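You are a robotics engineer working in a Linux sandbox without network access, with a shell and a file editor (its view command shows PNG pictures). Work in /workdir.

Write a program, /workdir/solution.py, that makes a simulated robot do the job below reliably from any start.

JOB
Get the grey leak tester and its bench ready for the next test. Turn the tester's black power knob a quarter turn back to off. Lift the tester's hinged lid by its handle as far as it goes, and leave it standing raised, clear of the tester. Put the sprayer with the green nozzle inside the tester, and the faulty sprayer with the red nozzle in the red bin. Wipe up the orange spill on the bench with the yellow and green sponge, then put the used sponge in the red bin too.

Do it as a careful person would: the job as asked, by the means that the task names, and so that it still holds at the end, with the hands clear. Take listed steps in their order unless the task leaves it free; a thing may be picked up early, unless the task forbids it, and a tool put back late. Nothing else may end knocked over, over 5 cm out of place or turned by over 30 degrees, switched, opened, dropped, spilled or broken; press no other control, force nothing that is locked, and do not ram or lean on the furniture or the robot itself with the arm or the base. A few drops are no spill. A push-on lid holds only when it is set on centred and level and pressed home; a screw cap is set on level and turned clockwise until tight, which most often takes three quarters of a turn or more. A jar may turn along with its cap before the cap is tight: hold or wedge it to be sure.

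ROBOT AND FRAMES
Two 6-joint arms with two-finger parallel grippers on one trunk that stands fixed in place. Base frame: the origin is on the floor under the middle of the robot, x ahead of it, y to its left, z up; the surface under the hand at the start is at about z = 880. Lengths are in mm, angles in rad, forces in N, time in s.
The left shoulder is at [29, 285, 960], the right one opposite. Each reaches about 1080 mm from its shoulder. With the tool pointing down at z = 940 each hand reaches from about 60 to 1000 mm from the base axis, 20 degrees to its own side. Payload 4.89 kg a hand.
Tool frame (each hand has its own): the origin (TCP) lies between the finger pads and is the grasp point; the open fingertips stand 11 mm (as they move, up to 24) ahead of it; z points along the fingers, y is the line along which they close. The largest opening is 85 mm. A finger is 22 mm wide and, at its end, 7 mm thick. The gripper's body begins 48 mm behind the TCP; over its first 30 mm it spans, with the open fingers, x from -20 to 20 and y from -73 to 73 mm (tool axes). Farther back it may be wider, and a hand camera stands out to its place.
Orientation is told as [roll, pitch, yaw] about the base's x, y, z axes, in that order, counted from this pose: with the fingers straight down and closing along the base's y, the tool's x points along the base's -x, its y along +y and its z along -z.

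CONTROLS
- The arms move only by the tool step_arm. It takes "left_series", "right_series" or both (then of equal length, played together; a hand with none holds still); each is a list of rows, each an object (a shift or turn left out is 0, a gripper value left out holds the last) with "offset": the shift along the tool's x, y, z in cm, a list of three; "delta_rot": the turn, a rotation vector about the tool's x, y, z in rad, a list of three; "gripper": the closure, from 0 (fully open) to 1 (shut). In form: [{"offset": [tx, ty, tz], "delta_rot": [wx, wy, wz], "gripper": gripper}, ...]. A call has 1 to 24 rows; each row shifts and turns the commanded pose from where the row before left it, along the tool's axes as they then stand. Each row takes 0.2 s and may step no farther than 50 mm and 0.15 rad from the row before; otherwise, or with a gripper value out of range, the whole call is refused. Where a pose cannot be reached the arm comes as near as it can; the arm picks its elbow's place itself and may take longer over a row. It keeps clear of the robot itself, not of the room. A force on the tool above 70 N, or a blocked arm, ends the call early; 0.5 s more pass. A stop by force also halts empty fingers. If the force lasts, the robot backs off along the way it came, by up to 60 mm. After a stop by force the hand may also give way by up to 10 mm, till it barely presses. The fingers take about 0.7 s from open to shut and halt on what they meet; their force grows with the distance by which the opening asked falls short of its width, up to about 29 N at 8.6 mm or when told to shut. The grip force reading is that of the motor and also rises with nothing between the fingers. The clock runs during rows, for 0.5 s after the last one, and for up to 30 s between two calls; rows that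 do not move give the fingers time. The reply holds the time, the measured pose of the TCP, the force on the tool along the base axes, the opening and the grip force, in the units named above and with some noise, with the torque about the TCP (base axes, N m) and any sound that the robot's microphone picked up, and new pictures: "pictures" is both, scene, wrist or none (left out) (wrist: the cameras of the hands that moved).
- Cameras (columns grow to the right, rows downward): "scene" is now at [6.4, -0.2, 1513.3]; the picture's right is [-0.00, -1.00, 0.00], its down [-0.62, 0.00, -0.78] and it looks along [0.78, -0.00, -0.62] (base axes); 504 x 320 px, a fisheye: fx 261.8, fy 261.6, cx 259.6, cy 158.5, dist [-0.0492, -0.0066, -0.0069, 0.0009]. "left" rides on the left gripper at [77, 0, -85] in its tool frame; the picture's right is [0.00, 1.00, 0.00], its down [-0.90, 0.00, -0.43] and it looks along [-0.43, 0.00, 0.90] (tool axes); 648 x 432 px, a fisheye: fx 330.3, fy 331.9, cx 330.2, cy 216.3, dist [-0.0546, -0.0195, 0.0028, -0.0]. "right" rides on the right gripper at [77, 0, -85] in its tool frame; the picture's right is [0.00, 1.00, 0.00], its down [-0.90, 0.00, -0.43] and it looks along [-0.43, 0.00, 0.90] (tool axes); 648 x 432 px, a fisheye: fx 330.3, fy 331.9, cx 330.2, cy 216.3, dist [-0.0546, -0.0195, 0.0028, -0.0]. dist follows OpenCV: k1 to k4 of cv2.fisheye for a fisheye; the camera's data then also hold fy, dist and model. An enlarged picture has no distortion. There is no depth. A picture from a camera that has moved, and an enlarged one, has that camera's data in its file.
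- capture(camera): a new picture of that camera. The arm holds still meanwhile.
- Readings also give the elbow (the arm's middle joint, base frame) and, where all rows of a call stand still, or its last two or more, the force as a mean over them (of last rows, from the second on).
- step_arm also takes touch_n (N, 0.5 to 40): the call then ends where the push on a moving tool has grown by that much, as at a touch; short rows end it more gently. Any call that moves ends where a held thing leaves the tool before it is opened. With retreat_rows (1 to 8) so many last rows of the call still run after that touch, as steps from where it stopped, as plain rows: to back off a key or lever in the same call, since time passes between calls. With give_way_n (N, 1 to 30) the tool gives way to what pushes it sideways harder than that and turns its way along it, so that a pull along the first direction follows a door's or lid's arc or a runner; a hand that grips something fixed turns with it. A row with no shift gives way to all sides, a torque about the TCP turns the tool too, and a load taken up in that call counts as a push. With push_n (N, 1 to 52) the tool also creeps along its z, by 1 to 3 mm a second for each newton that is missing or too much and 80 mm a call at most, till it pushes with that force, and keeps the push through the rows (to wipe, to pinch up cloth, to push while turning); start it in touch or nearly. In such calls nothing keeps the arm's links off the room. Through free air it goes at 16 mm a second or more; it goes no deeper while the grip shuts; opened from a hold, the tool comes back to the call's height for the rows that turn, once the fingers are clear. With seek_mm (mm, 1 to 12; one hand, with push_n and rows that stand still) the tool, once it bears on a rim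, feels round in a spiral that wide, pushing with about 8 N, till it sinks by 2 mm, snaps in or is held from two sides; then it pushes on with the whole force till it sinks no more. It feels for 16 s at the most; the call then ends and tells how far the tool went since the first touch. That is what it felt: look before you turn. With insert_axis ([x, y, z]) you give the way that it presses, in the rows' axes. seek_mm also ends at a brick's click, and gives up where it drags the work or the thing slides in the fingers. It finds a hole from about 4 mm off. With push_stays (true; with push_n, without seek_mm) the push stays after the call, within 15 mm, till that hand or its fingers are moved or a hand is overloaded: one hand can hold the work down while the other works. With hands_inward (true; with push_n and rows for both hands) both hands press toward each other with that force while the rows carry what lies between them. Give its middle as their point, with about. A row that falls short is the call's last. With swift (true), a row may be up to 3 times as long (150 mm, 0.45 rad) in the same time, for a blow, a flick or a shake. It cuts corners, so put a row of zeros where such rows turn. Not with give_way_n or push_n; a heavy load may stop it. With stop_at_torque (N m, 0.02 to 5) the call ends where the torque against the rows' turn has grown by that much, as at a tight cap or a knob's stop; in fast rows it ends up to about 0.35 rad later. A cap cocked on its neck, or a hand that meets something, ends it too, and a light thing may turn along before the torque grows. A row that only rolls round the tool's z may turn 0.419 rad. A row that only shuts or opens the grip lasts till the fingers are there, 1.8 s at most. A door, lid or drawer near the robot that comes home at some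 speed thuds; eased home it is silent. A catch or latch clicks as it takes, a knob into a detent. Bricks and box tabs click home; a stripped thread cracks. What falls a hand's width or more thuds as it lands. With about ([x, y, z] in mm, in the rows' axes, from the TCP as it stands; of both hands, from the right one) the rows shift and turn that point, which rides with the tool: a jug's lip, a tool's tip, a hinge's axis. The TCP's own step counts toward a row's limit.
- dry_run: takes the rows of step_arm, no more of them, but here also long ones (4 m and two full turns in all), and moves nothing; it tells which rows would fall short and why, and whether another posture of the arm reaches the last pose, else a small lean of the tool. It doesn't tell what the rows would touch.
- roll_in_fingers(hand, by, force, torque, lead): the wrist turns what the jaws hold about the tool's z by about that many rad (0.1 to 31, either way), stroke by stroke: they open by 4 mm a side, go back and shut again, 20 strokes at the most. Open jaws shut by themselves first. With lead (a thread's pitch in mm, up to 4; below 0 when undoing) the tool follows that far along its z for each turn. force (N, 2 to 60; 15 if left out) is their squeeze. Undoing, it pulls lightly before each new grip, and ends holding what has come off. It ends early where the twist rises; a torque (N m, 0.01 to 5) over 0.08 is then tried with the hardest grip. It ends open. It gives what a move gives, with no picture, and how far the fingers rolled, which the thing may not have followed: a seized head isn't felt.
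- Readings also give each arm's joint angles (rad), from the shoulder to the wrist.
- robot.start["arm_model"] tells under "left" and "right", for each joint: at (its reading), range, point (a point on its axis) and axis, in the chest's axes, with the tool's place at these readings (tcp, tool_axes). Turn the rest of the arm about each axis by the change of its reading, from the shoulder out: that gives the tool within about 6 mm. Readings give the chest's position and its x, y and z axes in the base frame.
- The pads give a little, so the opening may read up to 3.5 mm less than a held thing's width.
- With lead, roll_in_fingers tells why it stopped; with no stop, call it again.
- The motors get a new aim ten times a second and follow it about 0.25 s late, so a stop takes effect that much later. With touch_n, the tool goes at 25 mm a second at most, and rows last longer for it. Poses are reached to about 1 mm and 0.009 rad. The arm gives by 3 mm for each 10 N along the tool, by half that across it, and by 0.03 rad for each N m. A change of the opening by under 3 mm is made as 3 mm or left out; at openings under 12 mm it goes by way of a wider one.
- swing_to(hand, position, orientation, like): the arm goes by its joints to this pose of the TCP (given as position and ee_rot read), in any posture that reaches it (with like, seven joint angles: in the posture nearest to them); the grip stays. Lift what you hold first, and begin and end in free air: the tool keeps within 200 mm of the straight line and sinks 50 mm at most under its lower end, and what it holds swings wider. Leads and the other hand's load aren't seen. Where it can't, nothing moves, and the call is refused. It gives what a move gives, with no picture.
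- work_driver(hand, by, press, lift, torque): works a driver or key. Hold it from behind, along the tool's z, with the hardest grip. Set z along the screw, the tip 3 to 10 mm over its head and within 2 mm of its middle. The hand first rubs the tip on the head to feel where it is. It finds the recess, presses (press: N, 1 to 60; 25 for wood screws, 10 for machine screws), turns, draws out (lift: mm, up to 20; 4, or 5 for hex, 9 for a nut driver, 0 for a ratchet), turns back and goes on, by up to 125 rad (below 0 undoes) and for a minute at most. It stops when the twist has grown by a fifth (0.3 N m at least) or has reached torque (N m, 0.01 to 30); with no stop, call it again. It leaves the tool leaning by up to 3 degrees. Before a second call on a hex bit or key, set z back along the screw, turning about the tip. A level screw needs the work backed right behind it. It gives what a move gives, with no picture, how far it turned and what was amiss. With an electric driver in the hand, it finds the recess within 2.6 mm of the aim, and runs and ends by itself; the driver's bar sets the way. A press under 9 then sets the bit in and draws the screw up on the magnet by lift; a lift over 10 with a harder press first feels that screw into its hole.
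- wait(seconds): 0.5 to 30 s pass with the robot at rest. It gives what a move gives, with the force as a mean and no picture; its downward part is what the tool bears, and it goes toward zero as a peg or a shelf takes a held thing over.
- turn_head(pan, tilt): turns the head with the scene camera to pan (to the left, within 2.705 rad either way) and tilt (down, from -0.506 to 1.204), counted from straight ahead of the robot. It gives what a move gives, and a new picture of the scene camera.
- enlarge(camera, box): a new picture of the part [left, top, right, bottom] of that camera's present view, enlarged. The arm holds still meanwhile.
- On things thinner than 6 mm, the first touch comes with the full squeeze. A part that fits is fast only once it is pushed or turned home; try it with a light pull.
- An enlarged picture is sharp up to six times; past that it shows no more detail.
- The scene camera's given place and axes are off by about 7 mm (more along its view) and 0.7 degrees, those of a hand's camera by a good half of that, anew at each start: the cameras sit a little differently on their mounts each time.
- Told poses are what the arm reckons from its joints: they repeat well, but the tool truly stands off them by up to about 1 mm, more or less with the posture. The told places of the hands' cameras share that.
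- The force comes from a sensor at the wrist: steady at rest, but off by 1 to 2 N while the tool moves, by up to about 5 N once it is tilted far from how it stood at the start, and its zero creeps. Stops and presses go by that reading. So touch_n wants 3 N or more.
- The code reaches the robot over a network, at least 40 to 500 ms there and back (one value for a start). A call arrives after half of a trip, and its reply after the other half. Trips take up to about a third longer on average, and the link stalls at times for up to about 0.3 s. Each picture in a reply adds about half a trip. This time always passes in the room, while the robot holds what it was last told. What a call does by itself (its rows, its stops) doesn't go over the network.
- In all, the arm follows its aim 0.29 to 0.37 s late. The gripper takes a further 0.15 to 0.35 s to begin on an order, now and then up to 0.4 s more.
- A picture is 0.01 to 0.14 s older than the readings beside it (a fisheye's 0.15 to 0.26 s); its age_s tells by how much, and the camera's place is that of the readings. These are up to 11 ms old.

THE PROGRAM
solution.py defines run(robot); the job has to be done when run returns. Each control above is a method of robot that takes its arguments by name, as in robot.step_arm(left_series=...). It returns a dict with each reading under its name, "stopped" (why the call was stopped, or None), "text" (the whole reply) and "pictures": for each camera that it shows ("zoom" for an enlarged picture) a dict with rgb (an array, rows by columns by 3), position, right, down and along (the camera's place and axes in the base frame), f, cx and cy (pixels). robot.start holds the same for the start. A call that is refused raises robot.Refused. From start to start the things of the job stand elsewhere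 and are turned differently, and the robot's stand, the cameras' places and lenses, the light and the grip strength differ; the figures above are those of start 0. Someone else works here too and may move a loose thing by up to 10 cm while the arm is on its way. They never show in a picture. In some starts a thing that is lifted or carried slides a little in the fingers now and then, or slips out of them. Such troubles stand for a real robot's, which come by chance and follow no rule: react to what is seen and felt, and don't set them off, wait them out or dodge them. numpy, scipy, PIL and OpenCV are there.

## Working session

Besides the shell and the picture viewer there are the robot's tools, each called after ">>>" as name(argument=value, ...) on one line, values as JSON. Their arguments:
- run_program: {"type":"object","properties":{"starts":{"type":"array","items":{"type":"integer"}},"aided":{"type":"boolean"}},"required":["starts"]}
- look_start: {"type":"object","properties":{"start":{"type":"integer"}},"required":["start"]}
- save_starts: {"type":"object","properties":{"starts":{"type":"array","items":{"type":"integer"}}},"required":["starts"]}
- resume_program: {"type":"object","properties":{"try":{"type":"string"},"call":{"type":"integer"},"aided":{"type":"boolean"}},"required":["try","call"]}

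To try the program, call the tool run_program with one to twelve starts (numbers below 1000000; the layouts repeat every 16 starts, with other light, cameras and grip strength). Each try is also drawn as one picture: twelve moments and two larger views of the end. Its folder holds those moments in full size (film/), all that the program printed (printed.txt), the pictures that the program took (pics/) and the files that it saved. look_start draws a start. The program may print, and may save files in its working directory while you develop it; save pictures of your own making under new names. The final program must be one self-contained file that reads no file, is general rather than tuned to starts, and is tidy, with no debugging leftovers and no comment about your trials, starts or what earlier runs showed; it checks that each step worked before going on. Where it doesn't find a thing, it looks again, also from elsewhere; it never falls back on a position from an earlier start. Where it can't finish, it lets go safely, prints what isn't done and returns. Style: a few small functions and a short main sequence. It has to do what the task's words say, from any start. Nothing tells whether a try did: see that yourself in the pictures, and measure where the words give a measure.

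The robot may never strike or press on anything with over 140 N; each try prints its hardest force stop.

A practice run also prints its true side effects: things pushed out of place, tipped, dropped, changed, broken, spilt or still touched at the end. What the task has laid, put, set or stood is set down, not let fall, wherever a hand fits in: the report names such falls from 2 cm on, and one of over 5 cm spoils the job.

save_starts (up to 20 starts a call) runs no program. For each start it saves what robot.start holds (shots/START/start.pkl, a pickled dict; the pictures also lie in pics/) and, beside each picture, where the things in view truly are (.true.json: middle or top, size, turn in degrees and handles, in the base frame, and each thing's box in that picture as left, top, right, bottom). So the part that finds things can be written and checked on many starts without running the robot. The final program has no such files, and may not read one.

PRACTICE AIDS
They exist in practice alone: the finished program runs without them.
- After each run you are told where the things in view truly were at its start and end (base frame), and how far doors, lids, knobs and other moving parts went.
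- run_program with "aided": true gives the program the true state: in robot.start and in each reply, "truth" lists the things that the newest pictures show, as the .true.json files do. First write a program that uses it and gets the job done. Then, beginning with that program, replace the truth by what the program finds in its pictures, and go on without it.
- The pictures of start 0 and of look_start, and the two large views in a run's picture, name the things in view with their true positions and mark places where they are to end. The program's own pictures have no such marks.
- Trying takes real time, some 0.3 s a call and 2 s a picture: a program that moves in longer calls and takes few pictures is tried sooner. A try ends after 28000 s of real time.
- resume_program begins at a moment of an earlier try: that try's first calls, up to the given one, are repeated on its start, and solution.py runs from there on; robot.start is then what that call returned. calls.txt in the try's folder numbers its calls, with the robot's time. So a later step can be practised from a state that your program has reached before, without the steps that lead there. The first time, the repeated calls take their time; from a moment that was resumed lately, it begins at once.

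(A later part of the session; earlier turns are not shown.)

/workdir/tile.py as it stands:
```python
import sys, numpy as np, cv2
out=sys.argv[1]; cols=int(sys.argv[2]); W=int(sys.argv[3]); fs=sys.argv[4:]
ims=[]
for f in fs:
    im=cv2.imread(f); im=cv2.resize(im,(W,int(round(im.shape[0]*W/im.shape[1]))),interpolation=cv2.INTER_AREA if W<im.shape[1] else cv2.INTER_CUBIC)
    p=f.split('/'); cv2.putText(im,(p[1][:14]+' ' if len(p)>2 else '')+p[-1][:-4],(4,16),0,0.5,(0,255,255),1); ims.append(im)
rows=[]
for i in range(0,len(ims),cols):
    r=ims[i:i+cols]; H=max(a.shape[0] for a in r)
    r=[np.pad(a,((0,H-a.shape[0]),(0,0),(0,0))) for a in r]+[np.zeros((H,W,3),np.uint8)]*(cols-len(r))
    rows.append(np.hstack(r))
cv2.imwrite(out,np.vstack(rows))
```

View /workdir/v/e1.png

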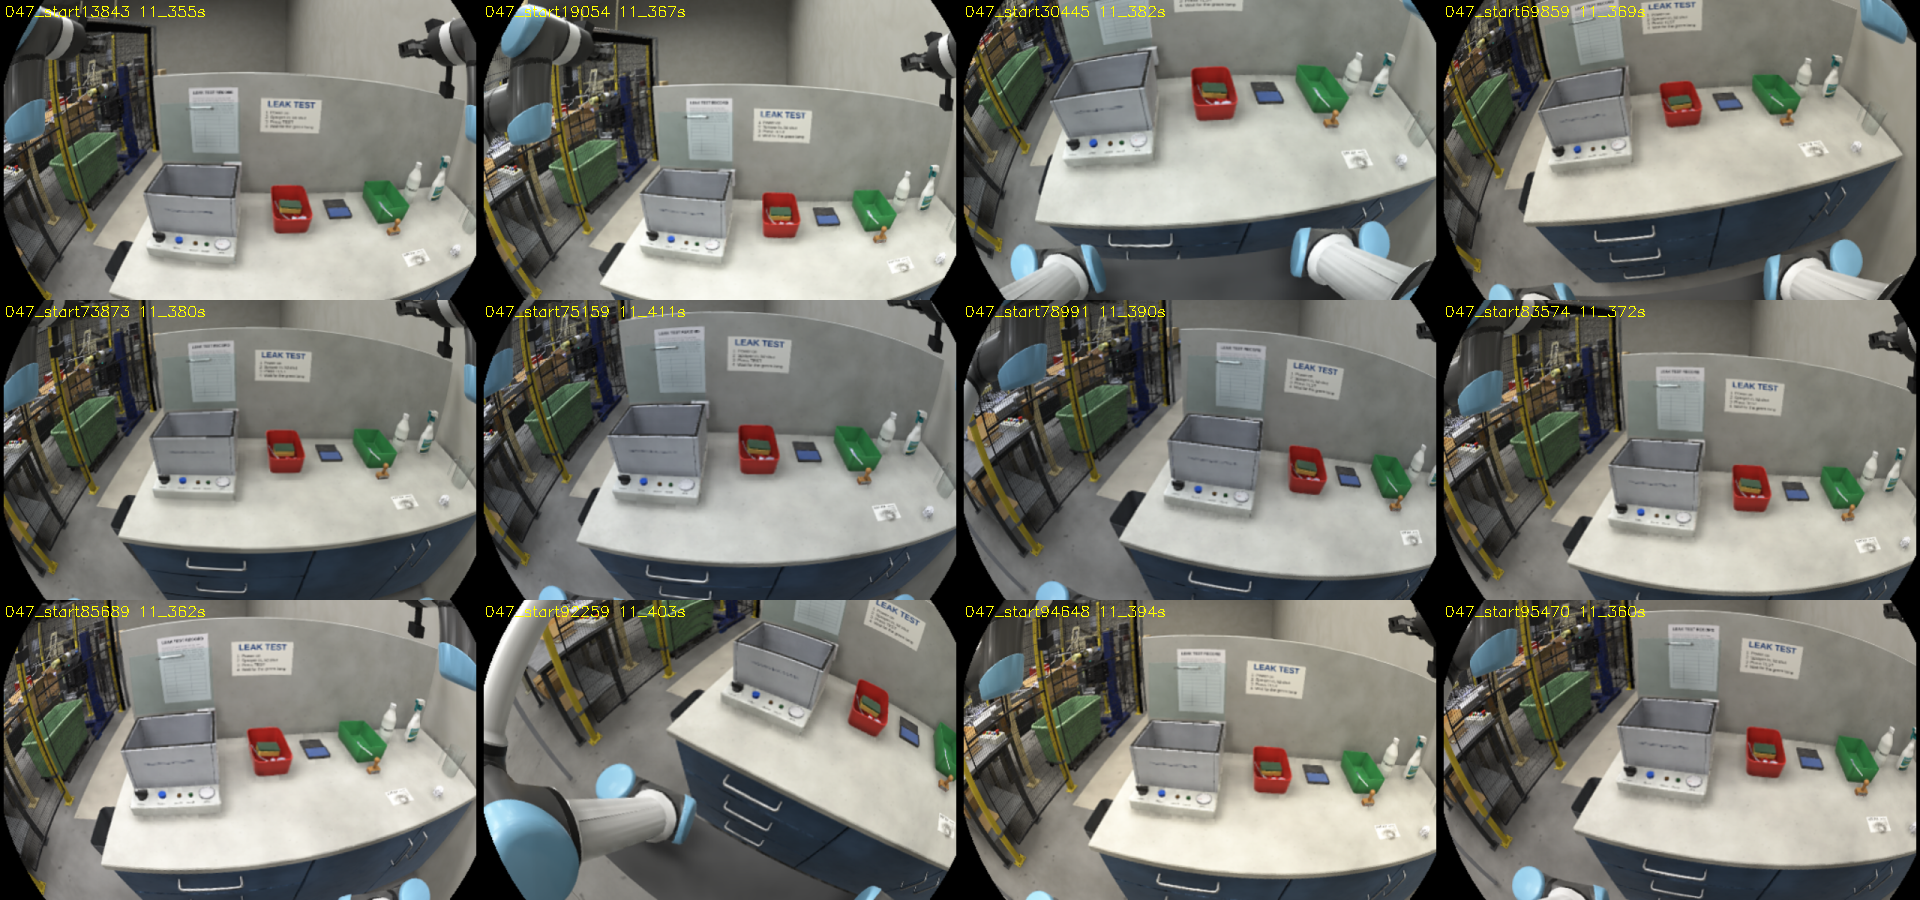

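View /workdir/v/e2.png

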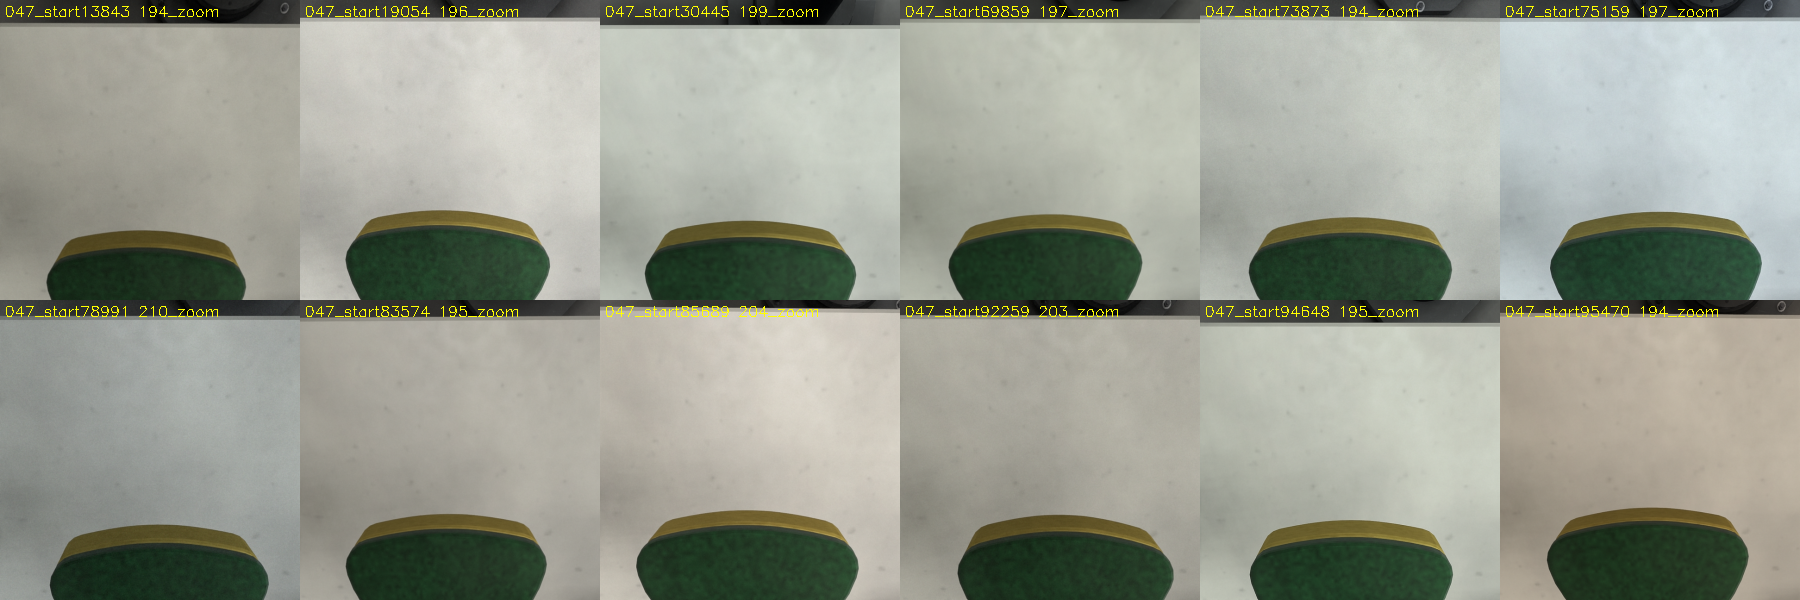

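View /workdir/runs/047_start922597/film.png

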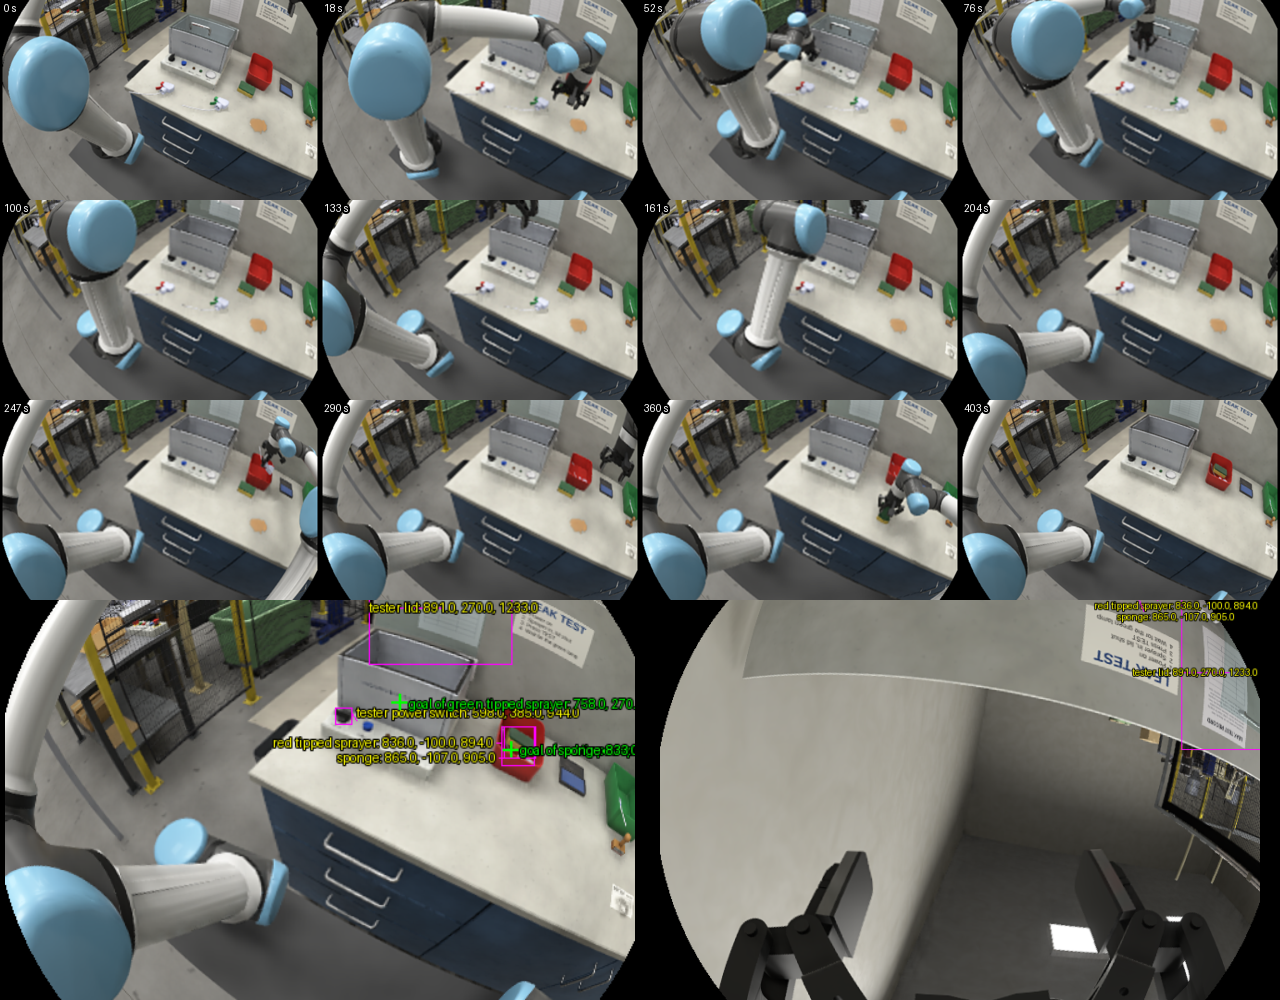

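>>> run_program(starts=[375336,632777,209610,60299,871203,143926,559871,987654,31415,271828,161803,714285])

```text
start 375336: the program ran to its end; ended at 438 s after 196 calls; force stops 0; side effects: none; picture: runs/048_start375336/film.png
truly, at the start (base frame, mm): tester power switch middle [698.0, 335.0, 944.0], turned to 90.0 degrees (shut 0.0, open 90.0); tester lid middle [855.0, 220.0, 1109.0], turned to -0.0 degrees (shut 0.0, open 100.0); green tipped sprayer middle [546.0, 61.0, 891.0], turned -95.0 degrees; red tipped sprayer middle [489.0, 325.0, 891.0], turned -90.0 degrees; red reject bin top [935.0, -150.0, 883.0], turned -90.0 degrees; sponge middle [532.0, -420.0, 896.0]
truly, at the end (base frame, mm): tester power switch middle [698.0, 335.0, 944.0], turned to 0.0 degrees (shut 0.0, open 90.0); tester lid middle [991.0, 220.0, 1233.0], turned to 100.0 degrees (shut 0.0, open 100.0); green tipped sprayer middle [888.0, 226.0, 943.0], turned -126.0 degrees; tester chamber top [858.0, 220.0, 932.0], turned -90.0 degrees; red tipped sprayer middle [929.0, -147.0, 895.0], turned 176.0 degrees; red reject bin top [934.0, -149.0, 883.0], turned -89.0 degrees; sponge middle [968.0, -157.0, 900.0]
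truly, parts that move: tester power switch turns from 0 (shut) to 90 (open) degrees: 90 at the start, -0 to 90 on the way, 0 at the end; tester lid turns from 0 (shut) to 100 (open) degrees: -0 at the start, -0 to 100 on the way, 100 at the end; sprayer trigger turns from 0 (shut) to 20 (open) degrees: -0 at the start, -0 to -0 on the way, -0 at the end; sprayer trigger turns from 0 (shut) to 20 (open) degrees: -0 at the start, -0 to -0 on the way, -0 at the end; test button slides from 0 (shut) to 4 (open) mm: -0 at the start, -0 to -0 on the way, -0 at the end; top drawer slides from 0 (shut) to 420 (open) mm: 0 at the start, 0 to 0 on the way, 0 at the end; sprayer trigger turns from 0 (shut) to 20 (open) degrees: -0 at the start, -0 to -0 on the way, -0 at the end; middle drawer slides from 0 (shut) to 420 (open) mm: 0 at the start, 0 to 0 on the way, 0 at the end

start 632777: the program ran to its end; ended at 364 s after 181 calls; force stops 0; side effects: none; picture: runs/048_start632777/film.png
truly, at the start (base frame, mm): tester power switch middle [698.0, 335.0, 944.0], turned to 90.0 degrees (shut 0.0, open 90.0); tester lid middle [855.0, 220.0, 1109.0], turned to -0.0 degrees (shut 0.0, open 100.0); green tipped sprayer middle [546.0, 61.0, 891.0], turned -95.0 degrees; red tipped sprayer middle [489.0, 325.0, 891.0], turned -90.0 degrees; red reject bin top [935.0, -150.0, 883.0], turned -90.0 degrees; sponge middle [675.0, -314.0, 896.0]
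truly, at the end (base frame, mm): tester power switch middle [698.0, 335.0, 944.0], turned to 0.0 degrees (shut 0.0, open 90.0); tester lid middle [991.0, 220.0, 1233.0], turned to 100.0 degrees (shut 0.0, open 100.0); green tipped sprayer middle [883.0, 227.0, 943.0], turned -124.0 degrees; tester chamber top [857.0, 220.0, 932.0], turned -90.0 degrees; red tipped sprayer middle [930.0, -152.0, 894.0], turned 172.0 degrees; red reject bin top [933.0, -149.0, 883.0], turned -90.0 degrees; sponge middle [967.0, -155.0, 905.0]
truly, parts that move: tester power switch turns from 0 (shut) to 90 (open) degrees: 90 at the start, -0 to 90 on the way, 0 at the end; tester lid turns from 0 (shut) to 100 (open) degrees: -0 at the start, -0 to 100 on the way, 100 at the end; sprayer trigger turns from 0 (shut) to 20 (open) degrees: -0 at the start, -0 to -0 on the way, -0 at the end; sprayer trigger turns from 0 (shut) to 20 (open) degrees: -0 at the start, -0 to -0 on the way, -0 at the end; test button slides from 0 (shut) to 4 (open) mm: -0 at the start, -0 to -0 on the way, -0 at the end; top drawer slides from 0 (shut) to 420 (open) mm: 0 at the start, 0 to 0 on the way, 0 at the end; sprayer trigger turns from 0 (shut) to 20 (open) degrees: -0 at the start, -0 to -0 on the way, -0 at the end; middle drawer slides from 0 (shut) to 420 (open) mm: 0 at the start, 0 to 0 on the way, 0 at the end

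start 209610: the program ran to its end; ended at 367 s after 190 calls; force stops 0; side effects: none; picture: runs/048_start209610/film.png
truly, at the start (base frame, mm): tester power switch middle [598.0, 335.0, 944.0], turned to 90.0 degrees (shut 0.0, open 90.0); tester lid middle [755.0, 220.0, 1109.0], turned to -0.0 degrees (shut 0.0, open 100.0); green tipped sprayer middle [446.0, 61.0, 891.0], turned -95.0 degrees; red tipped sprayer middle [389.0, 325.0, 891.0], turned -90.0 degrees; red reject bin top [835.0, -150.0, 883.0], turned -90.0 degrees; sponge middle [555.0, -348.0, 896.0]
truly, at the end (base frame, mm): tester power switch middle [598.0, 335.0, 944.0], turned to 0.0 degrees (shut 0.0, open 90.0); tester lid middle [891.0, 220.0, 1233.0], turned to 100.0 degrees (shut 0.0, open 100.0); green tipped sprayer middle [782.0, 225.0, 943.0], turned -122.0 degrees; tester chamber top [757.0, 220.0, 932.0], turned -90.0 degrees; red tipped sprayer middle [838.0, -151.0, 894.0], turned 174.0 degrees; red reject bin top [836.0, -150.0, 883.0], turned -90.0 degrees; sponge middle [871.0, -158.0, 905.0]
truly, parts that move: tester power switch turns from 0 (shut) to 90 (open) degrees: 90 at the start, -0 to 90 on the way, 0 at the end; tester lid turns from 0 (shut) to 100 (open) degrees: -0 at the start, -0 to 100 on the way, 100 at the end; sprayer trigger turns from 0 (shut) to 20 (open) degrees: -0 at the start, -0 to -0 on the way, -0 at the end; sprayer trigger turns from 0 (shut) to 20 (open) degrees: -0 at the start, -0 to -0 on the way, -0 at the end; sprayer trigger turns from 0 (shut) to 20 (open) degrees: -0 at the start, -0 to -0 on the way, -0 at the end; test button slides from 0 (shut) to 4 (open) mm: -0 at the start, -0 to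 -0 on the way, -0 at the end; top drawer slides from 0 (shut) to 420 (open) mm: 0 at the start, 0 to 0 on the way, 0 at the end; middle drawer slides from 0 (shut) to 420 (open) mm: 0 at the start, 0 to 0 on the way, 0 at the end

start 60299: the program ran to its end; ended at 388 s after 180 calls; force stops 0; side effects: none; picture: runs/048_start60299/film.png
truly, at the start (base frame, mm): tester power switch middle [698.0, 385.0, 944.0], turned to 90.0 degrees (shut 0.0, open 90.0); tester lid middle [855.0, 270.0, 1109.0], turned to -0.0 degrees (shut 0.0, open 100.0); green tipped sprayer middle [546.0, 111.0, 891.0], turned -95.0 degrees; red tipped sprayer middle [489.0, 375.0, 891.0], turned -90.0 degrees; red reject bin top [935.0, -100.0, 883.0], turned -90.0 degrees; sponge middle [676.0, -265.0, 896.0]
truly, at the end (base frame, mm): tester power switch middle [698.0, 385.0, 944.0], turned to 0.0 degrees (shut 0.0, open 90.0); tester lid middle [991.0, 270.0, 1233.0], turned to 100.0 degrees (shut 0.0, open 100.0); green tipped sprayer middle [883.0, 277.0, 943.0], turned -124.0 degrees; tester chamber top [858.0, 270.0, 932.0], turned -90.0 degrees; red tipped sprayer middle [931.0, -100.0, 895.0], turned 176.0 degrees; red reject bin top [936.0, -100.0, 883.0], turned -90.0 degrees; sponge middle [971.0, -107.0, 900.0]
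truly, parts that move: tester power switch turns from 0 (shut) to 90 (open) degrees: 90 at the start, -0 to 90 on the way, 0 at the end; tester lid turns from 0 (shut) to 100 (open) degrees: -0 at the start, -0 to 100 on the way, 100 at the end; sprayer trigger turns from 0 (shut) to 20 (open) degrees: -0 at the start, -0 to -0 on the way, -0 at the end; sprayer trigger turns from 0 (shut) to 20 (open) degrees: -0 at the start, -0 to -0 on the way, -0 at the end; test button slides from 0 (shut) to 4 (open) mm: -0 at the start, -0 to -0 on the way, -0 at the end; top drawer slides from 0 (shut) to 420 (open) mm: 0 at the start, 0 to 0 on the way, 0 at the end; sprayer trigger turns from 0 (shut) to 20 (open) degrees: -0 at the start, -0 to -0 on the way, -0 at the end; middle drawer slides from 0 (shut) to 420 (open) mm: 0 at the start, 0 to 0 on the way, 0 at the end

start 871203: the program ran to its end; ended at 398 s after 181 calls; force stops 0; side effects: none; picture: runs/048_start871203/film.png
truly, at the start (base frame, mm): tester power switch middle [698.0, 335.0, 944.0], turned to 90.0 degrees (shut 0.0, open 90.0); tester lid middle [855.0, 220.0, 1109.0], turned to -0.0 degrees (shut 0.0, open 100.0); green tipped sprayer middle [546.0, 61.0, 891.0], turned -95.0 degrees; red tipped sprayer middle [489.0, 325.0, 891.0], turned -90.0 degrees; red reject bin top [935.0, -150.0, 883.0], turned -90.0 degrees; sponge middle [720.0, -178.0, 896.0]
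truly, at the end (base frame, mm): tester power switch middle [698.0, 335.0, 944.0], turned to 0.0 degrees (shut 0.0, open 90.0); tester lid middle [991.0, 220.0, 1233.0], turned to 100.0 degrees (shut 0.0, open 100.0); green tipped sprayer middle [885.0, 227.0, 943.0], turned -126.0 degrees; tester chamber top [858.0, 220.0, 932.0], turned -90.0 degrees; red tipped sprayer middle [930.0, -149.0, 895.0], turned 175.0 degrees; red reject bin top [935.0, -150.0, 883.0], turned -90.0 degrees; sponge middle [968.0, -157.0, 900.0]
truly, parts that move: tester power switch turns from 0 (shut) to 90 (open) degrees: 90 at the start, -0 to 90 on the way, 0 at the end; tester lid turns from 0 (shut) to 100 (open) degrees: -0 at the start, -0 to 100 on the way, 100 at the end; sprayer trigger turns from 0 (shut) to 20 (open) degrees: -0 at the start, -0 to -0 on the way, -0 at the end; sprayer trigger turns from 0 (shut) to 20 (open) degrees: -0 at the start, -0 to -0 on the way, -0 at the end; test button slides from 0 (shut) to 4 (open) mm: -0 at the start, -0 to -0 on the way, -0 at the end; top drawer slides from 0 (shut) to 420 (open) mm: 0 at the start, 0 to 0 on the way, 0 at the end; sprayer trigger turns from 0 (shut) to 20 (open) degrees: -0 at the start, -0 to -0 on the way, -0 at the end; middle drawer slides from 0 (shut) to 420 (open) mm: 0 at the start, 0 to 0 on the way, 0 at the end

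start 143926: the program ran to its end; ended at 443 s after 184 calls; force stops 0; side effects: none; picture: runs/048_start143926/film.png
truly, at the start (base frame, mm): tester power switch middle [598.0, 335.0, 944.0], turned to 90.0 degrees (shut 0.0, open 90.0); tester lid middle [755.0, 220.0, 1109.0], turned to -0.0 degrees (shut 0.0, open 100.0); green tipped sprayer middle [446.0, 61.0, 891.0], turned -95.0 degrees; red tipped sprayer middle [389.0, 325.0, 891.0], turned -90.0 degrees; red reject bin top [835.0, -150.0, 883.0], turned -90.0 degrees; sponge middle [505.0, -357.0, 896.0]
truly, at the end (base frame, mm): tester power switch middle [598.0, 335.0, 944.0], turned to 0.0 degrees (shut 0.0, open 90.0); tester lid middle [891.0, 220.0, 1233.0], turned to 100.0 degrees (shut 0.0, open 100.0); green tipped sprayer middle [784.0, 225.0, 943.0], turned -124.0 degrees; tester chamber top [758.0, 220.0, 932.0], turned -90.0 degrees; red tipped sprayer middle [839.0, -153.0, 894.0], turned 172.0 degrees; red reject bin top [836.0, -150.0, 883.0], turned -90.0 degrees; sponge middle [871.0, -160.0, 905.0]
truly, parts that move: tester power switch turns from 0 (shut) to 90 (open) degrees: 90 at the start, -0 to 90 on the way, 0 at the end; tester lid turns from 0 (shut) to 100 (open) degrees: -0 at the start, -0 to 100 on the way, 100 at the end; sprayer trigger turns from 0 (shut) to 20 (open) degrees: -0 at the start, -0 to -0 on the way, -0 at the end; sprayer trigger turns from 0 (shut) to 20 (open) degrees: -0 at the start, -0 to -0 on the way, -0 at the end; sprayer trigger turns from 0 (shut) to 20 (open) degrees: -0 at the start, -0 to -0 on the way, -0 at the end; test button slides from 0 (shut) to 4 (open) mm: -0 at the start, -0 to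 -0 on the way, -0 at the end; top drawer slides from 0 (shut) to 420 (open) mm: 0 at the start, 0 to 0 on the way, 0 at the end; middle drawer slides from 0 (shut) to 420 (open) mm: 0 at the start, 0 to 0 on the way, 0 at the end

start 559871: the program ran to its end; ended at 359 s after 181 calls; force stops 0; side effects: none; picture: runs/048_start559871/film.png
truly, at the start (base frame, mm): tester power switch middle [648.0, 335.0, 944.0], turned to 90.0 degrees (shut 0.0, open 90.0); tester lid middle [805.0, 220.0, 1109.0], turned to -0.0 degrees (shut 0.0, open 100.0); green tipped sprayer middle [496.0, 61.0, 891.0], turned -95.0 degrees; red tipped sprayer middle [439.0, 325.0, 891.0], turned -90.0 degrees; red reject bin top [885.0, -150.0, 883.0], turned -90.0 degrees; sponge middle [675.0, -207.0, 896.0]
truly, at the end (base frame, mm): tester power switch middle [648.0, 335.0, 944.0], turned to 0.0 degrees (shut 0.0, open 90.0); tester lid middle [941.0, 220.0, 1233.0], turned to 100.0 degrees (shut 0.0, open 100.0); green tipped sprayer middle [832.0, 227.0, 943.0], turned -123.0 degrees; tester chamber top [808.0, 220.0, 932.0], turned -90.0 degrees; red tipped sprayer middle [885.0, -149.0, 894.0], turned 173.0 degrees; red reject bin top [883.0, -150.0, 883.0], turned -90.0 degrees; sponge middle [917.0, -157.0, 905.0]
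truly, parts that move: tester power switch turns from 0 (shut) to 90 (open) degrees: 90 at the start, -0 to 90 on the way, 0 at the end; tester lid turns from 0 (shut) to 100 (open) degrees: -0 at the start, -0 to 100 on the way, 100 at the end; sprayer trigger turns from 0 (shut) to 20 (open) degrees: -0 at the start, -0 to -0 on the way, -0 at the end; sprayer trigger turns from 0 (shut) to 20 (open) degrees: -0 at the start, -0 to -0 on the way, -0 at the end; test button slides from 0 (shut) to 4 (open) mm: -0 at the start, -0 to -0 on the way, -0 at the end; top drawer slides from 0 (shut) to 420 (open) mm: 0 at the start, 0 to 0 on the way, 0 at the end; sprayer trigger turns from 0 (shut) to 20 (open) degrees: -0 at the start, -0 to -0 on the way, -0 at the end; middle drawer slides from 0 (shut) to 420 (open) mm: 0 at the start, 0 to 0 on the way, 0 at the end

start 987654: the program ran to its end; ended at 451 s after 184 calls; force stops 0; side effects: none; picture: runs/048_start987654/film.png
truly, at the start (base frame, mm): tester power switch middle [598.0, 335.0, 944.0], turned to 90.0 degrees (shut 0.0, open 90.0); tester lid middle [755.0, 220.0, 1109.0], turned to -0.0 degrees (shut 0.0, open 100.0); green tipped sprayer middle [446.0, 61.0, 891.0], turned -95.0 degrees; red tipped sprayer middle [389.0, 325.0, 891.0], turned -90.0 degrees; red reject bin top [835.0, -150.0, 883.0], turned -90.0 degrees; sponge middle [505.0, -357.0, 896.0]
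truly, at the end (base frame, mm): tester power switch middle [598.0, 335.0, 944.0], turned to 0.0 degrees (shut 0.0, open 90.0); tester lid middle [891.0, 220.0, 1233.0], turned to 100.0 degrees (shut 0.0, open 100.0); green tipped sprayer middle [784.0, 227.0, 943.0], turned -125.0 degrees; tester chamber top [758.0, 220.0, 932.0], turned -90.0 degrees; red tipped sprayer middle [837.0, -151.0, 894.0], turned 175.0 degrees; red reject bin top [835.0, -150.0, 883.0], turned -90.0 degrees; sponge middle [870.0, -157.0, 905.0]
truly, parts that move: tester power switch turns from 0 (shut) to 90 (open) degrees: 90 at the start, -0 to 90 on the way, 0 at the end; tester lid turns from 0 (shut) to 100 (open) degrees: -0 at the start, -0 to 100 on the way, 100 at the end; sprayer trigger turns from 0 (shut) to 20 (open) degrees: -0 at the start, -0 to -0 on the way, -0 at the end; sprayer trigger turns from 0 (shut) to 20 (open) degrees: -0 at the start, -0 to -0 on the way, -0 at the end; sprayer trigger turns from 0 (shut) to 20 (open) degrees: -0 at the start, -0 to -0 on the way, -0 at the end; test button slides from 0 (shut) to 4 (open) mm: -0 at the start, -0 to -0 on the way, -0 at the end; top drawer slides from 0 (shut) to 420 (open) mm: 0 at the start, 0 to 0 on the way, 0 at the end; middle drawer slides from 0 (shut) to 420 (open) mm: 0 at the start, 0 to 0 on the way, 0 at the end

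start 31415: the program ran to its end; ended at 440 s after 184 calls; force stops 0; side effects: none; picture: runs/048_start31415/film.png
truly, at the start (base frame, mm): tester power switch middle [648.0, 335.0, 944.0], turned to 90.0 degrees (shut 0.0, open 90.0); tester lid middle [805.0, 220.0, 1109.0], turned to -0.0 degrees (shut 0.0, open 100.0); green tipped sprayer middle [496.0, 61.0, 891.0], turned -95.0 degrees; red tipped sprayer middle [439.0, 325.0, 891.0], turned -90.0 degrees; red reject bin top [885.0, -150.0, 883.0], turned -90.0 degrees; sponge middle [592.0, -443.0, 896.0]
truly, at the end (base frame, mm): tester power switch middle [648.0, 335.0, 944.0], turned to 0.0 degrees (shut 0.0, open 90.0); tester lid middle [941.0, 220.0, 1233.0], turned to 100.0 degrees (shut 0.0, open 100.0); green tipped sprayer middle [834.0, 226.0, 943.0], turned -124.0 degrees; tester chamber top [807.0, 220.0, 932.0], turned -90.0 degrees; red tipped sprayer middle [885.0, -148.0, 894.0], turned 174.0 degrees; red reject bin top [883.0, -150.0, 883.0], turned -90.0 degrees; sponge middle [916.0, -158.0, 904.0]
truly, parts that move: tester power switch turns from 0 (shut) to 90 (open) degrees: 90 at the start, -0 to 90 on the way, 0 at the end; tester lid turns from 0 (shut) to 100 (open) degrees: -0 at the start, -0 to 100 on the way, 100 at the end; sprayer trigger turns from 0 (shut) to 20 (open) degrees: -0 at the start, -0 to -0 on the way, -0 at the end; sprayer trigger turns from 0 (shut) to 20 (open) degrees: -0 at the start, -0 to -0 on the way, -0 at the end; test button slides from 0 (shut) to 4 (open) mm: -0 at the start, -0 to -0 on the way, -0 at the end; top drawer slides from 0 (shut) to 420 (open) mm: 0 at the start, 0 to 0 on the way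, 0 at the end; sprayer trigger turns from 0 (shut) to 20 (open) degrees: -0 at the start, -0 to -0 on the way, -0 at the end; middle drawer slides from 0 (shut) to 420 (open) mm: 0 at the start, 0 to 0 on the way, 0 at the end

start 271828: the program ran to its end; ended at 401 s after 184 calls; force stops 0; side effects: none; picture: runs/048_start271828/film.png
truly, at the start (base frame, mm): tester power switch middle [648.0, 335.0, 944.0], turned to 90.0 degrees (shut 0.0, open 90.0); tester lid middle [805.0, 220.0, 1109.0], turned to -0.0 degrees (shut 0.0, open 100.0); green tipped sprayer middle [496.0, 61.0, 891.0], turned -95.0 degrees; red tipped sprayer middle [439.0, 325.0, 891.0], turned -90.0 degrees; red reject bin top [885.0, -150.0, 883.0], turned -90.0 degrees; sponge middle [611.0, -496.0, 896.0]
truly, at the end (base frame, mm): tester power switch middle [648.0, 335.0, 944.0], turned to 0.0 degrees (shut 0.0, open 90.0); tester lid middle [941.0, 220.0, 1233.0], turned to 100.0 degrees (shut 0.0, open 100.0); green tipped sprayer middle [832.0, 226.0, 943.0], turned -123.0 degrees; tester chamber top [808.0, 220.0, 932.0], turned -90.0 degrees; red tipped sprayer middle [885.0, -153.0, 894.0], turned 168.0 degrees; red reject bin top [883.0, -150.0, 883.0], turned -90.0 degrees; sponge middle [918.0, -157.0, 906.0]
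truly, parts that move: tester power switch turns from 0 (shut) to 90 (open) degrees: 90 at the start, -0 to 90 on the way, 0 at the end; tester lid turns from 0 (shut) to 100 (open) degrees: -0 at the start, -0 to 100 on the way, 100 at the end; sprayer trigger turns from 0 (shut) to 20 (open) degrees: -0 at the start, -0 to -0 on the way, -0 at the end; sprayer trigger turns from 0 (shut) to 20 (open) degrees: -0 at the start, -0 to -0 on the way, -0 at the end; test button slides from 0 (shut) to 4 (open) mm: -0 at the start, -0 to -0 on the way, -0 at the end; top drawer slides from 0 (shut) to 420 (open) mm: 0 at the start, 0 to 0 on the way, 0 at the end; sprayer trigger turns from 0 (shut) to 20 (open) degrees: -0 at the start, -0 to -0 on the way, -0 at the end; middle drawer slides from 0 (shut) to 420 (open) mm: 0 at the start, 0 to 0 on the way, 0 at the end

start 161803: the program ran to its end; ended at 454 s after 183 calls; force stops 0; side effects: none; picture: runs/048_start161803/film.png
truly, at the start (base frame, mm): tester power switch middle [698.0, 385.0, 944.0], turned to 90.0 degrees (shut 0.0, open 90.0); tester lid middle [855.0, 270.0, 1109.0], turned to -0.0 degrees (shut 0.0, open 100.0); green tipped sprayer middle [546.0, 111.0, 891.0], turned -95.0 degrees; red tipped sprayer middle [489.0, 375.0, 891.0], turned -90.0 degrees; red reject bin top [935.0, -100.0, 883.0], turned -90.0 degrees; sponge middle [676.0, -265.0, 896.0]
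truly, at the end (base frame, mm): tester power switch middle [698.0, 385.0, 944.0], turned to 0.0 degrees (shut 0.0, open 90.0); tester lid middle [991.0, 270.0, 1233.0], turned to 100.0 degrees (shut 0.0, open 100.0); green tipped sprayer middle [884.0, 277.0, 943.0], turned -124.0 degrees; tester chamber top [858.0, 270.0, 932.0], turned -90.0 degrees; red tipped sprayer middle [938.0, -98.0, 895.0], turned 175.0 degrees; red reject bin top [938.0, -99.0, 883.0], turned -91.0 degrees; sponge middle [977.0, -106.0, 900.0]
truly, parts that move: tester power switch turns from 0 (shut) to 90 (open) degrees: 90 at the start, -0 to 90 on the way, 0 at the end; tester lid turns from 0 (shut) to 100 (open) degrees: -0 at the start, -0 to 100 on the way, 100 at the end; sprayer trigger turns from 0 (shut) to 20 (open) degrees: -0 at the start, -0 to -0 on the way, -0 at the end; sprayer trigger turns from 0 (shut) to 20 (open) degrees: -0 at the start, -0 to -0 on the way, -0 at the end; test button slides from 0 (shut) to 4 (open) mm: -0 at the start, -0 to -0 on the way, -0 at the end; top drawer slides from 0 (shut) to 420 (open) mm: 0 at the start, 0 to 0 on the way, 0 at the end; sprayer trigger turns from 0 (shut) to 20 (open) degrees: -0 at the start, -0 to -0 on the way, -0 at the end; middle drawer slides from 0 (shut) to 420 (open) mm: 0 at the start, 0 to 0 on the way, 0 at the end

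start 714285: the program ran to its end; ended at 402 s after 182 calls; force stops 0; side effects: none; picture: runs/048_start714285/film.png
truly, at the start (base frame, mm): tester power switch middle [598.0, 385.0, 944.0], turned to 90.0 degrees (shut 0.0, open 90.0); tester lid middle [755.0, 270.0, 1109.0], turned to -0.0 degrees (shut 0.0, open 100.0); green tipped sprayer middle [446.0, 111.0, 891.0], turned -95.0 degrees; red tipped sprayer middle [389.0, 375.0, 891.0], turned -90.0 degrees; red reject bin top [835.0, -100.0, 883.0], turned -90.0 degrees; sponge middle [686.0, -322.0, 896.0]
truly, at the end (base frame, mm): tester power switch middle [598.0, 385.0, 944.0], turned to 0.0 degrees (shut 0.0, open 90.0); tester lid middle [891.0, 270.0, 1233.0], turned to 100.0 degrees (shut 0.0, open 100.0); green tipped sprayer middle [786.0, 277.0, 943.0], turned -127.0 degrees; tester chamber top [758.0, 270.0, 932.0], turned -90.0 degrees; red tipped sprayer middle [832.0, -98.0, 894.0], turned 173.0 degrees; red reject bin top [833.0, -100.0, 883.0], turned -90.0 degrees; sponge middle [866.0, -107.0, 904.0]
truly, parts that move: tester power switch turns from 0 (shut) to 90 (open) degrees: 90 at the start, -0 to 90 on the way, 0 at the end; tester lid turns from 0 (shut) to 100 (open) degrees: -0 at the start, -0 to 100 on the way, 100 at the end; sprayer trigger turns from 0 (shut) to 20 (open) degrees: -0 at the start, -0 to -0 on the way, -0 at the end; sprayer trigger turns from 0 (shut) to 20 (open) degrees: -0 at the start, -0 to -0 on the way, -0 at the end; test button slides from 0 (shut) to 4 (open) mm: -0 at the start, -0 to -0 on the way, -0 at the end; top drawer slides from 0 (shut) to 420 (open) mm: 0 at the start, 0 to 0 on the way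, 0 at the end; sprayer trigger turns from 0 (shut) to 20 (open) degrees: -0 at the start, -0 to -0 on the way, -0 at the end; middle drawer slides from 0 (shut) to 420 (open) mm: 0 at the start, 0 to 0 on the way, 0 at the end
```

```bash
cd /workdir && cmp solution.py runs/048_start375336/solution.py && echo same-file; cat runs/048_*/printed.txt | wc -c; python tile.py v/e1.png 4 440 $(for d in runs/048_*; do ls $d/film/11_*; done); python tile.py v/e2.png 6 220 $(for d in runs/048_*; do ls $d/pics/*zoom.png | tail -1; done); grep -n '#' solution.py | cut -c1-150
```

```text
same-file
0
29:# ---------------------------------------------------------------- geometry
99:# ---------------------------------------------------------------- arms
263:# ---------------------------------------------------------------- vision
304:        # Overexposed channels are taken to be as strong as the strongest, so that glare has no hue of its own.
364:# A thing is known by its convex parts, listed by colour. The first colour is searched for in patches
365:# with an area in `patch`. `period` is the turn after which the thing looks the same, and `hallmark`
366:# a colour that has to show somewhere on it.
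382:# The tester's frame has its origin on the bench under the blue button, with x toward the hinge.
460:# ---------------------------------------------------------------- the tester
557:# ---------------------------------------------------------------- taking and putting
559:# The pose in which the fingers take a thing and the one in which they come down round it, their opening
560:# before and while they grip, and how far the thing is squashed by the time its landing is felt.
746:# ---------------------------------------------------------------- the spill
836:# ---------------------------------------------------------------- the job
```

View /workdir/v/e1.png

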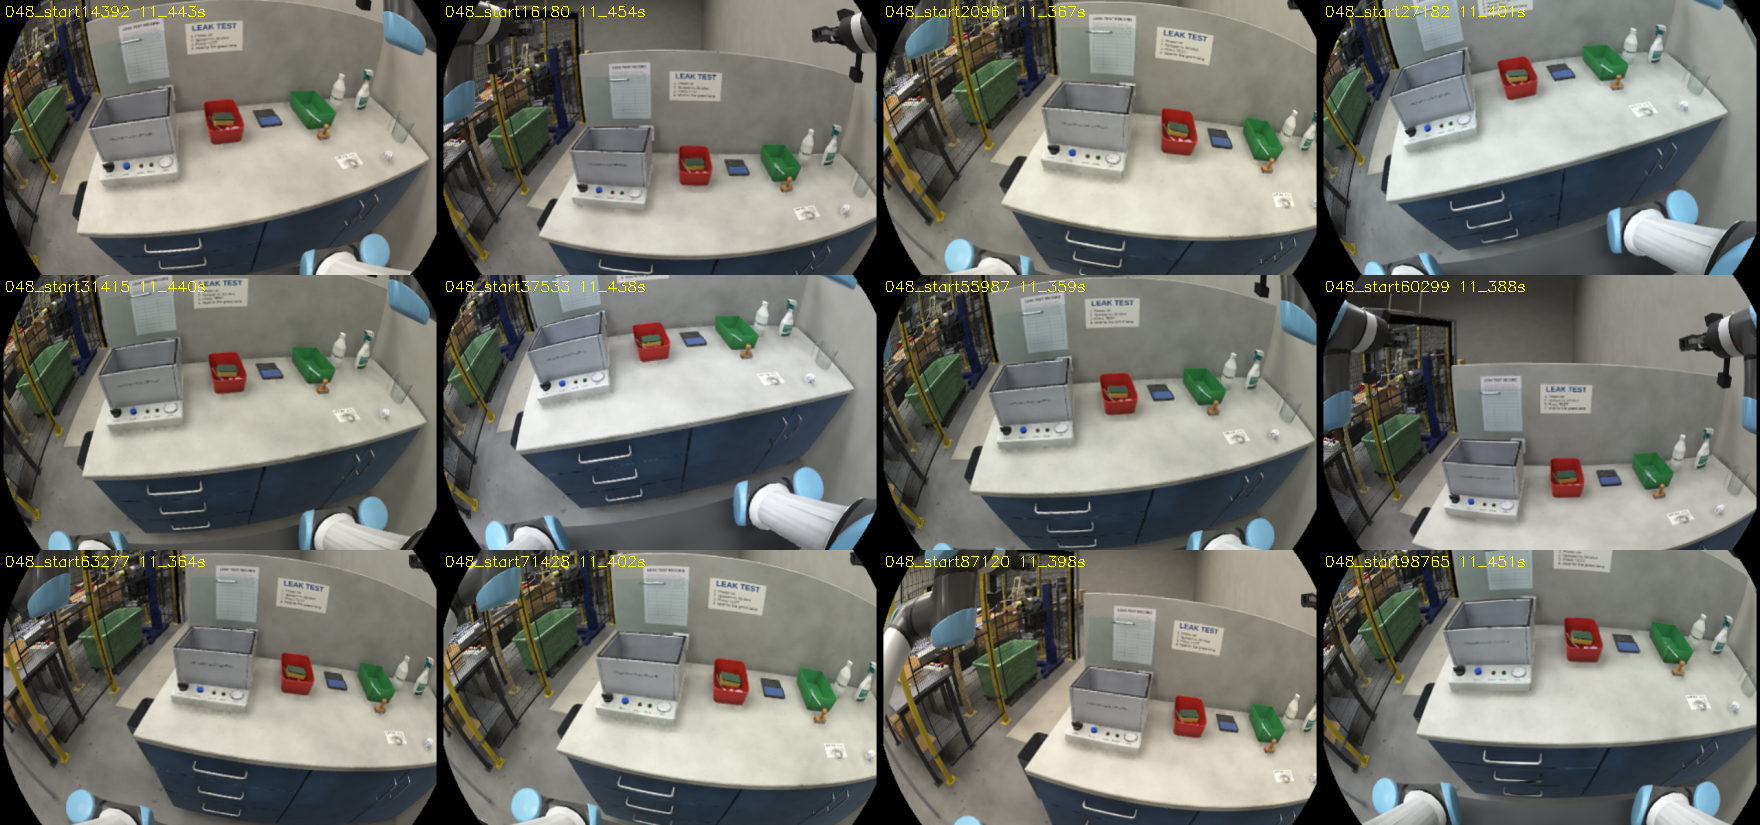

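View /workdir/v/e2.png

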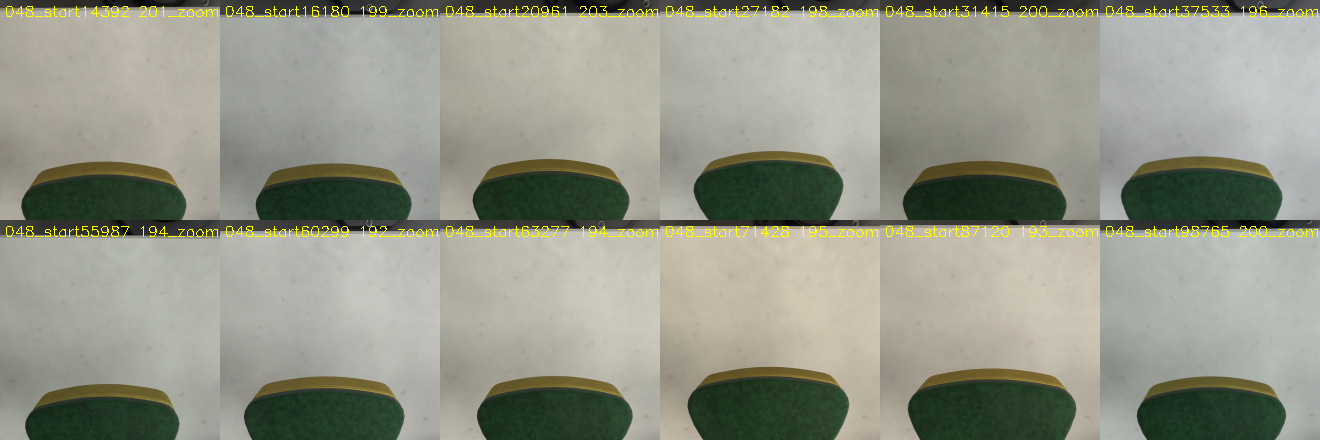

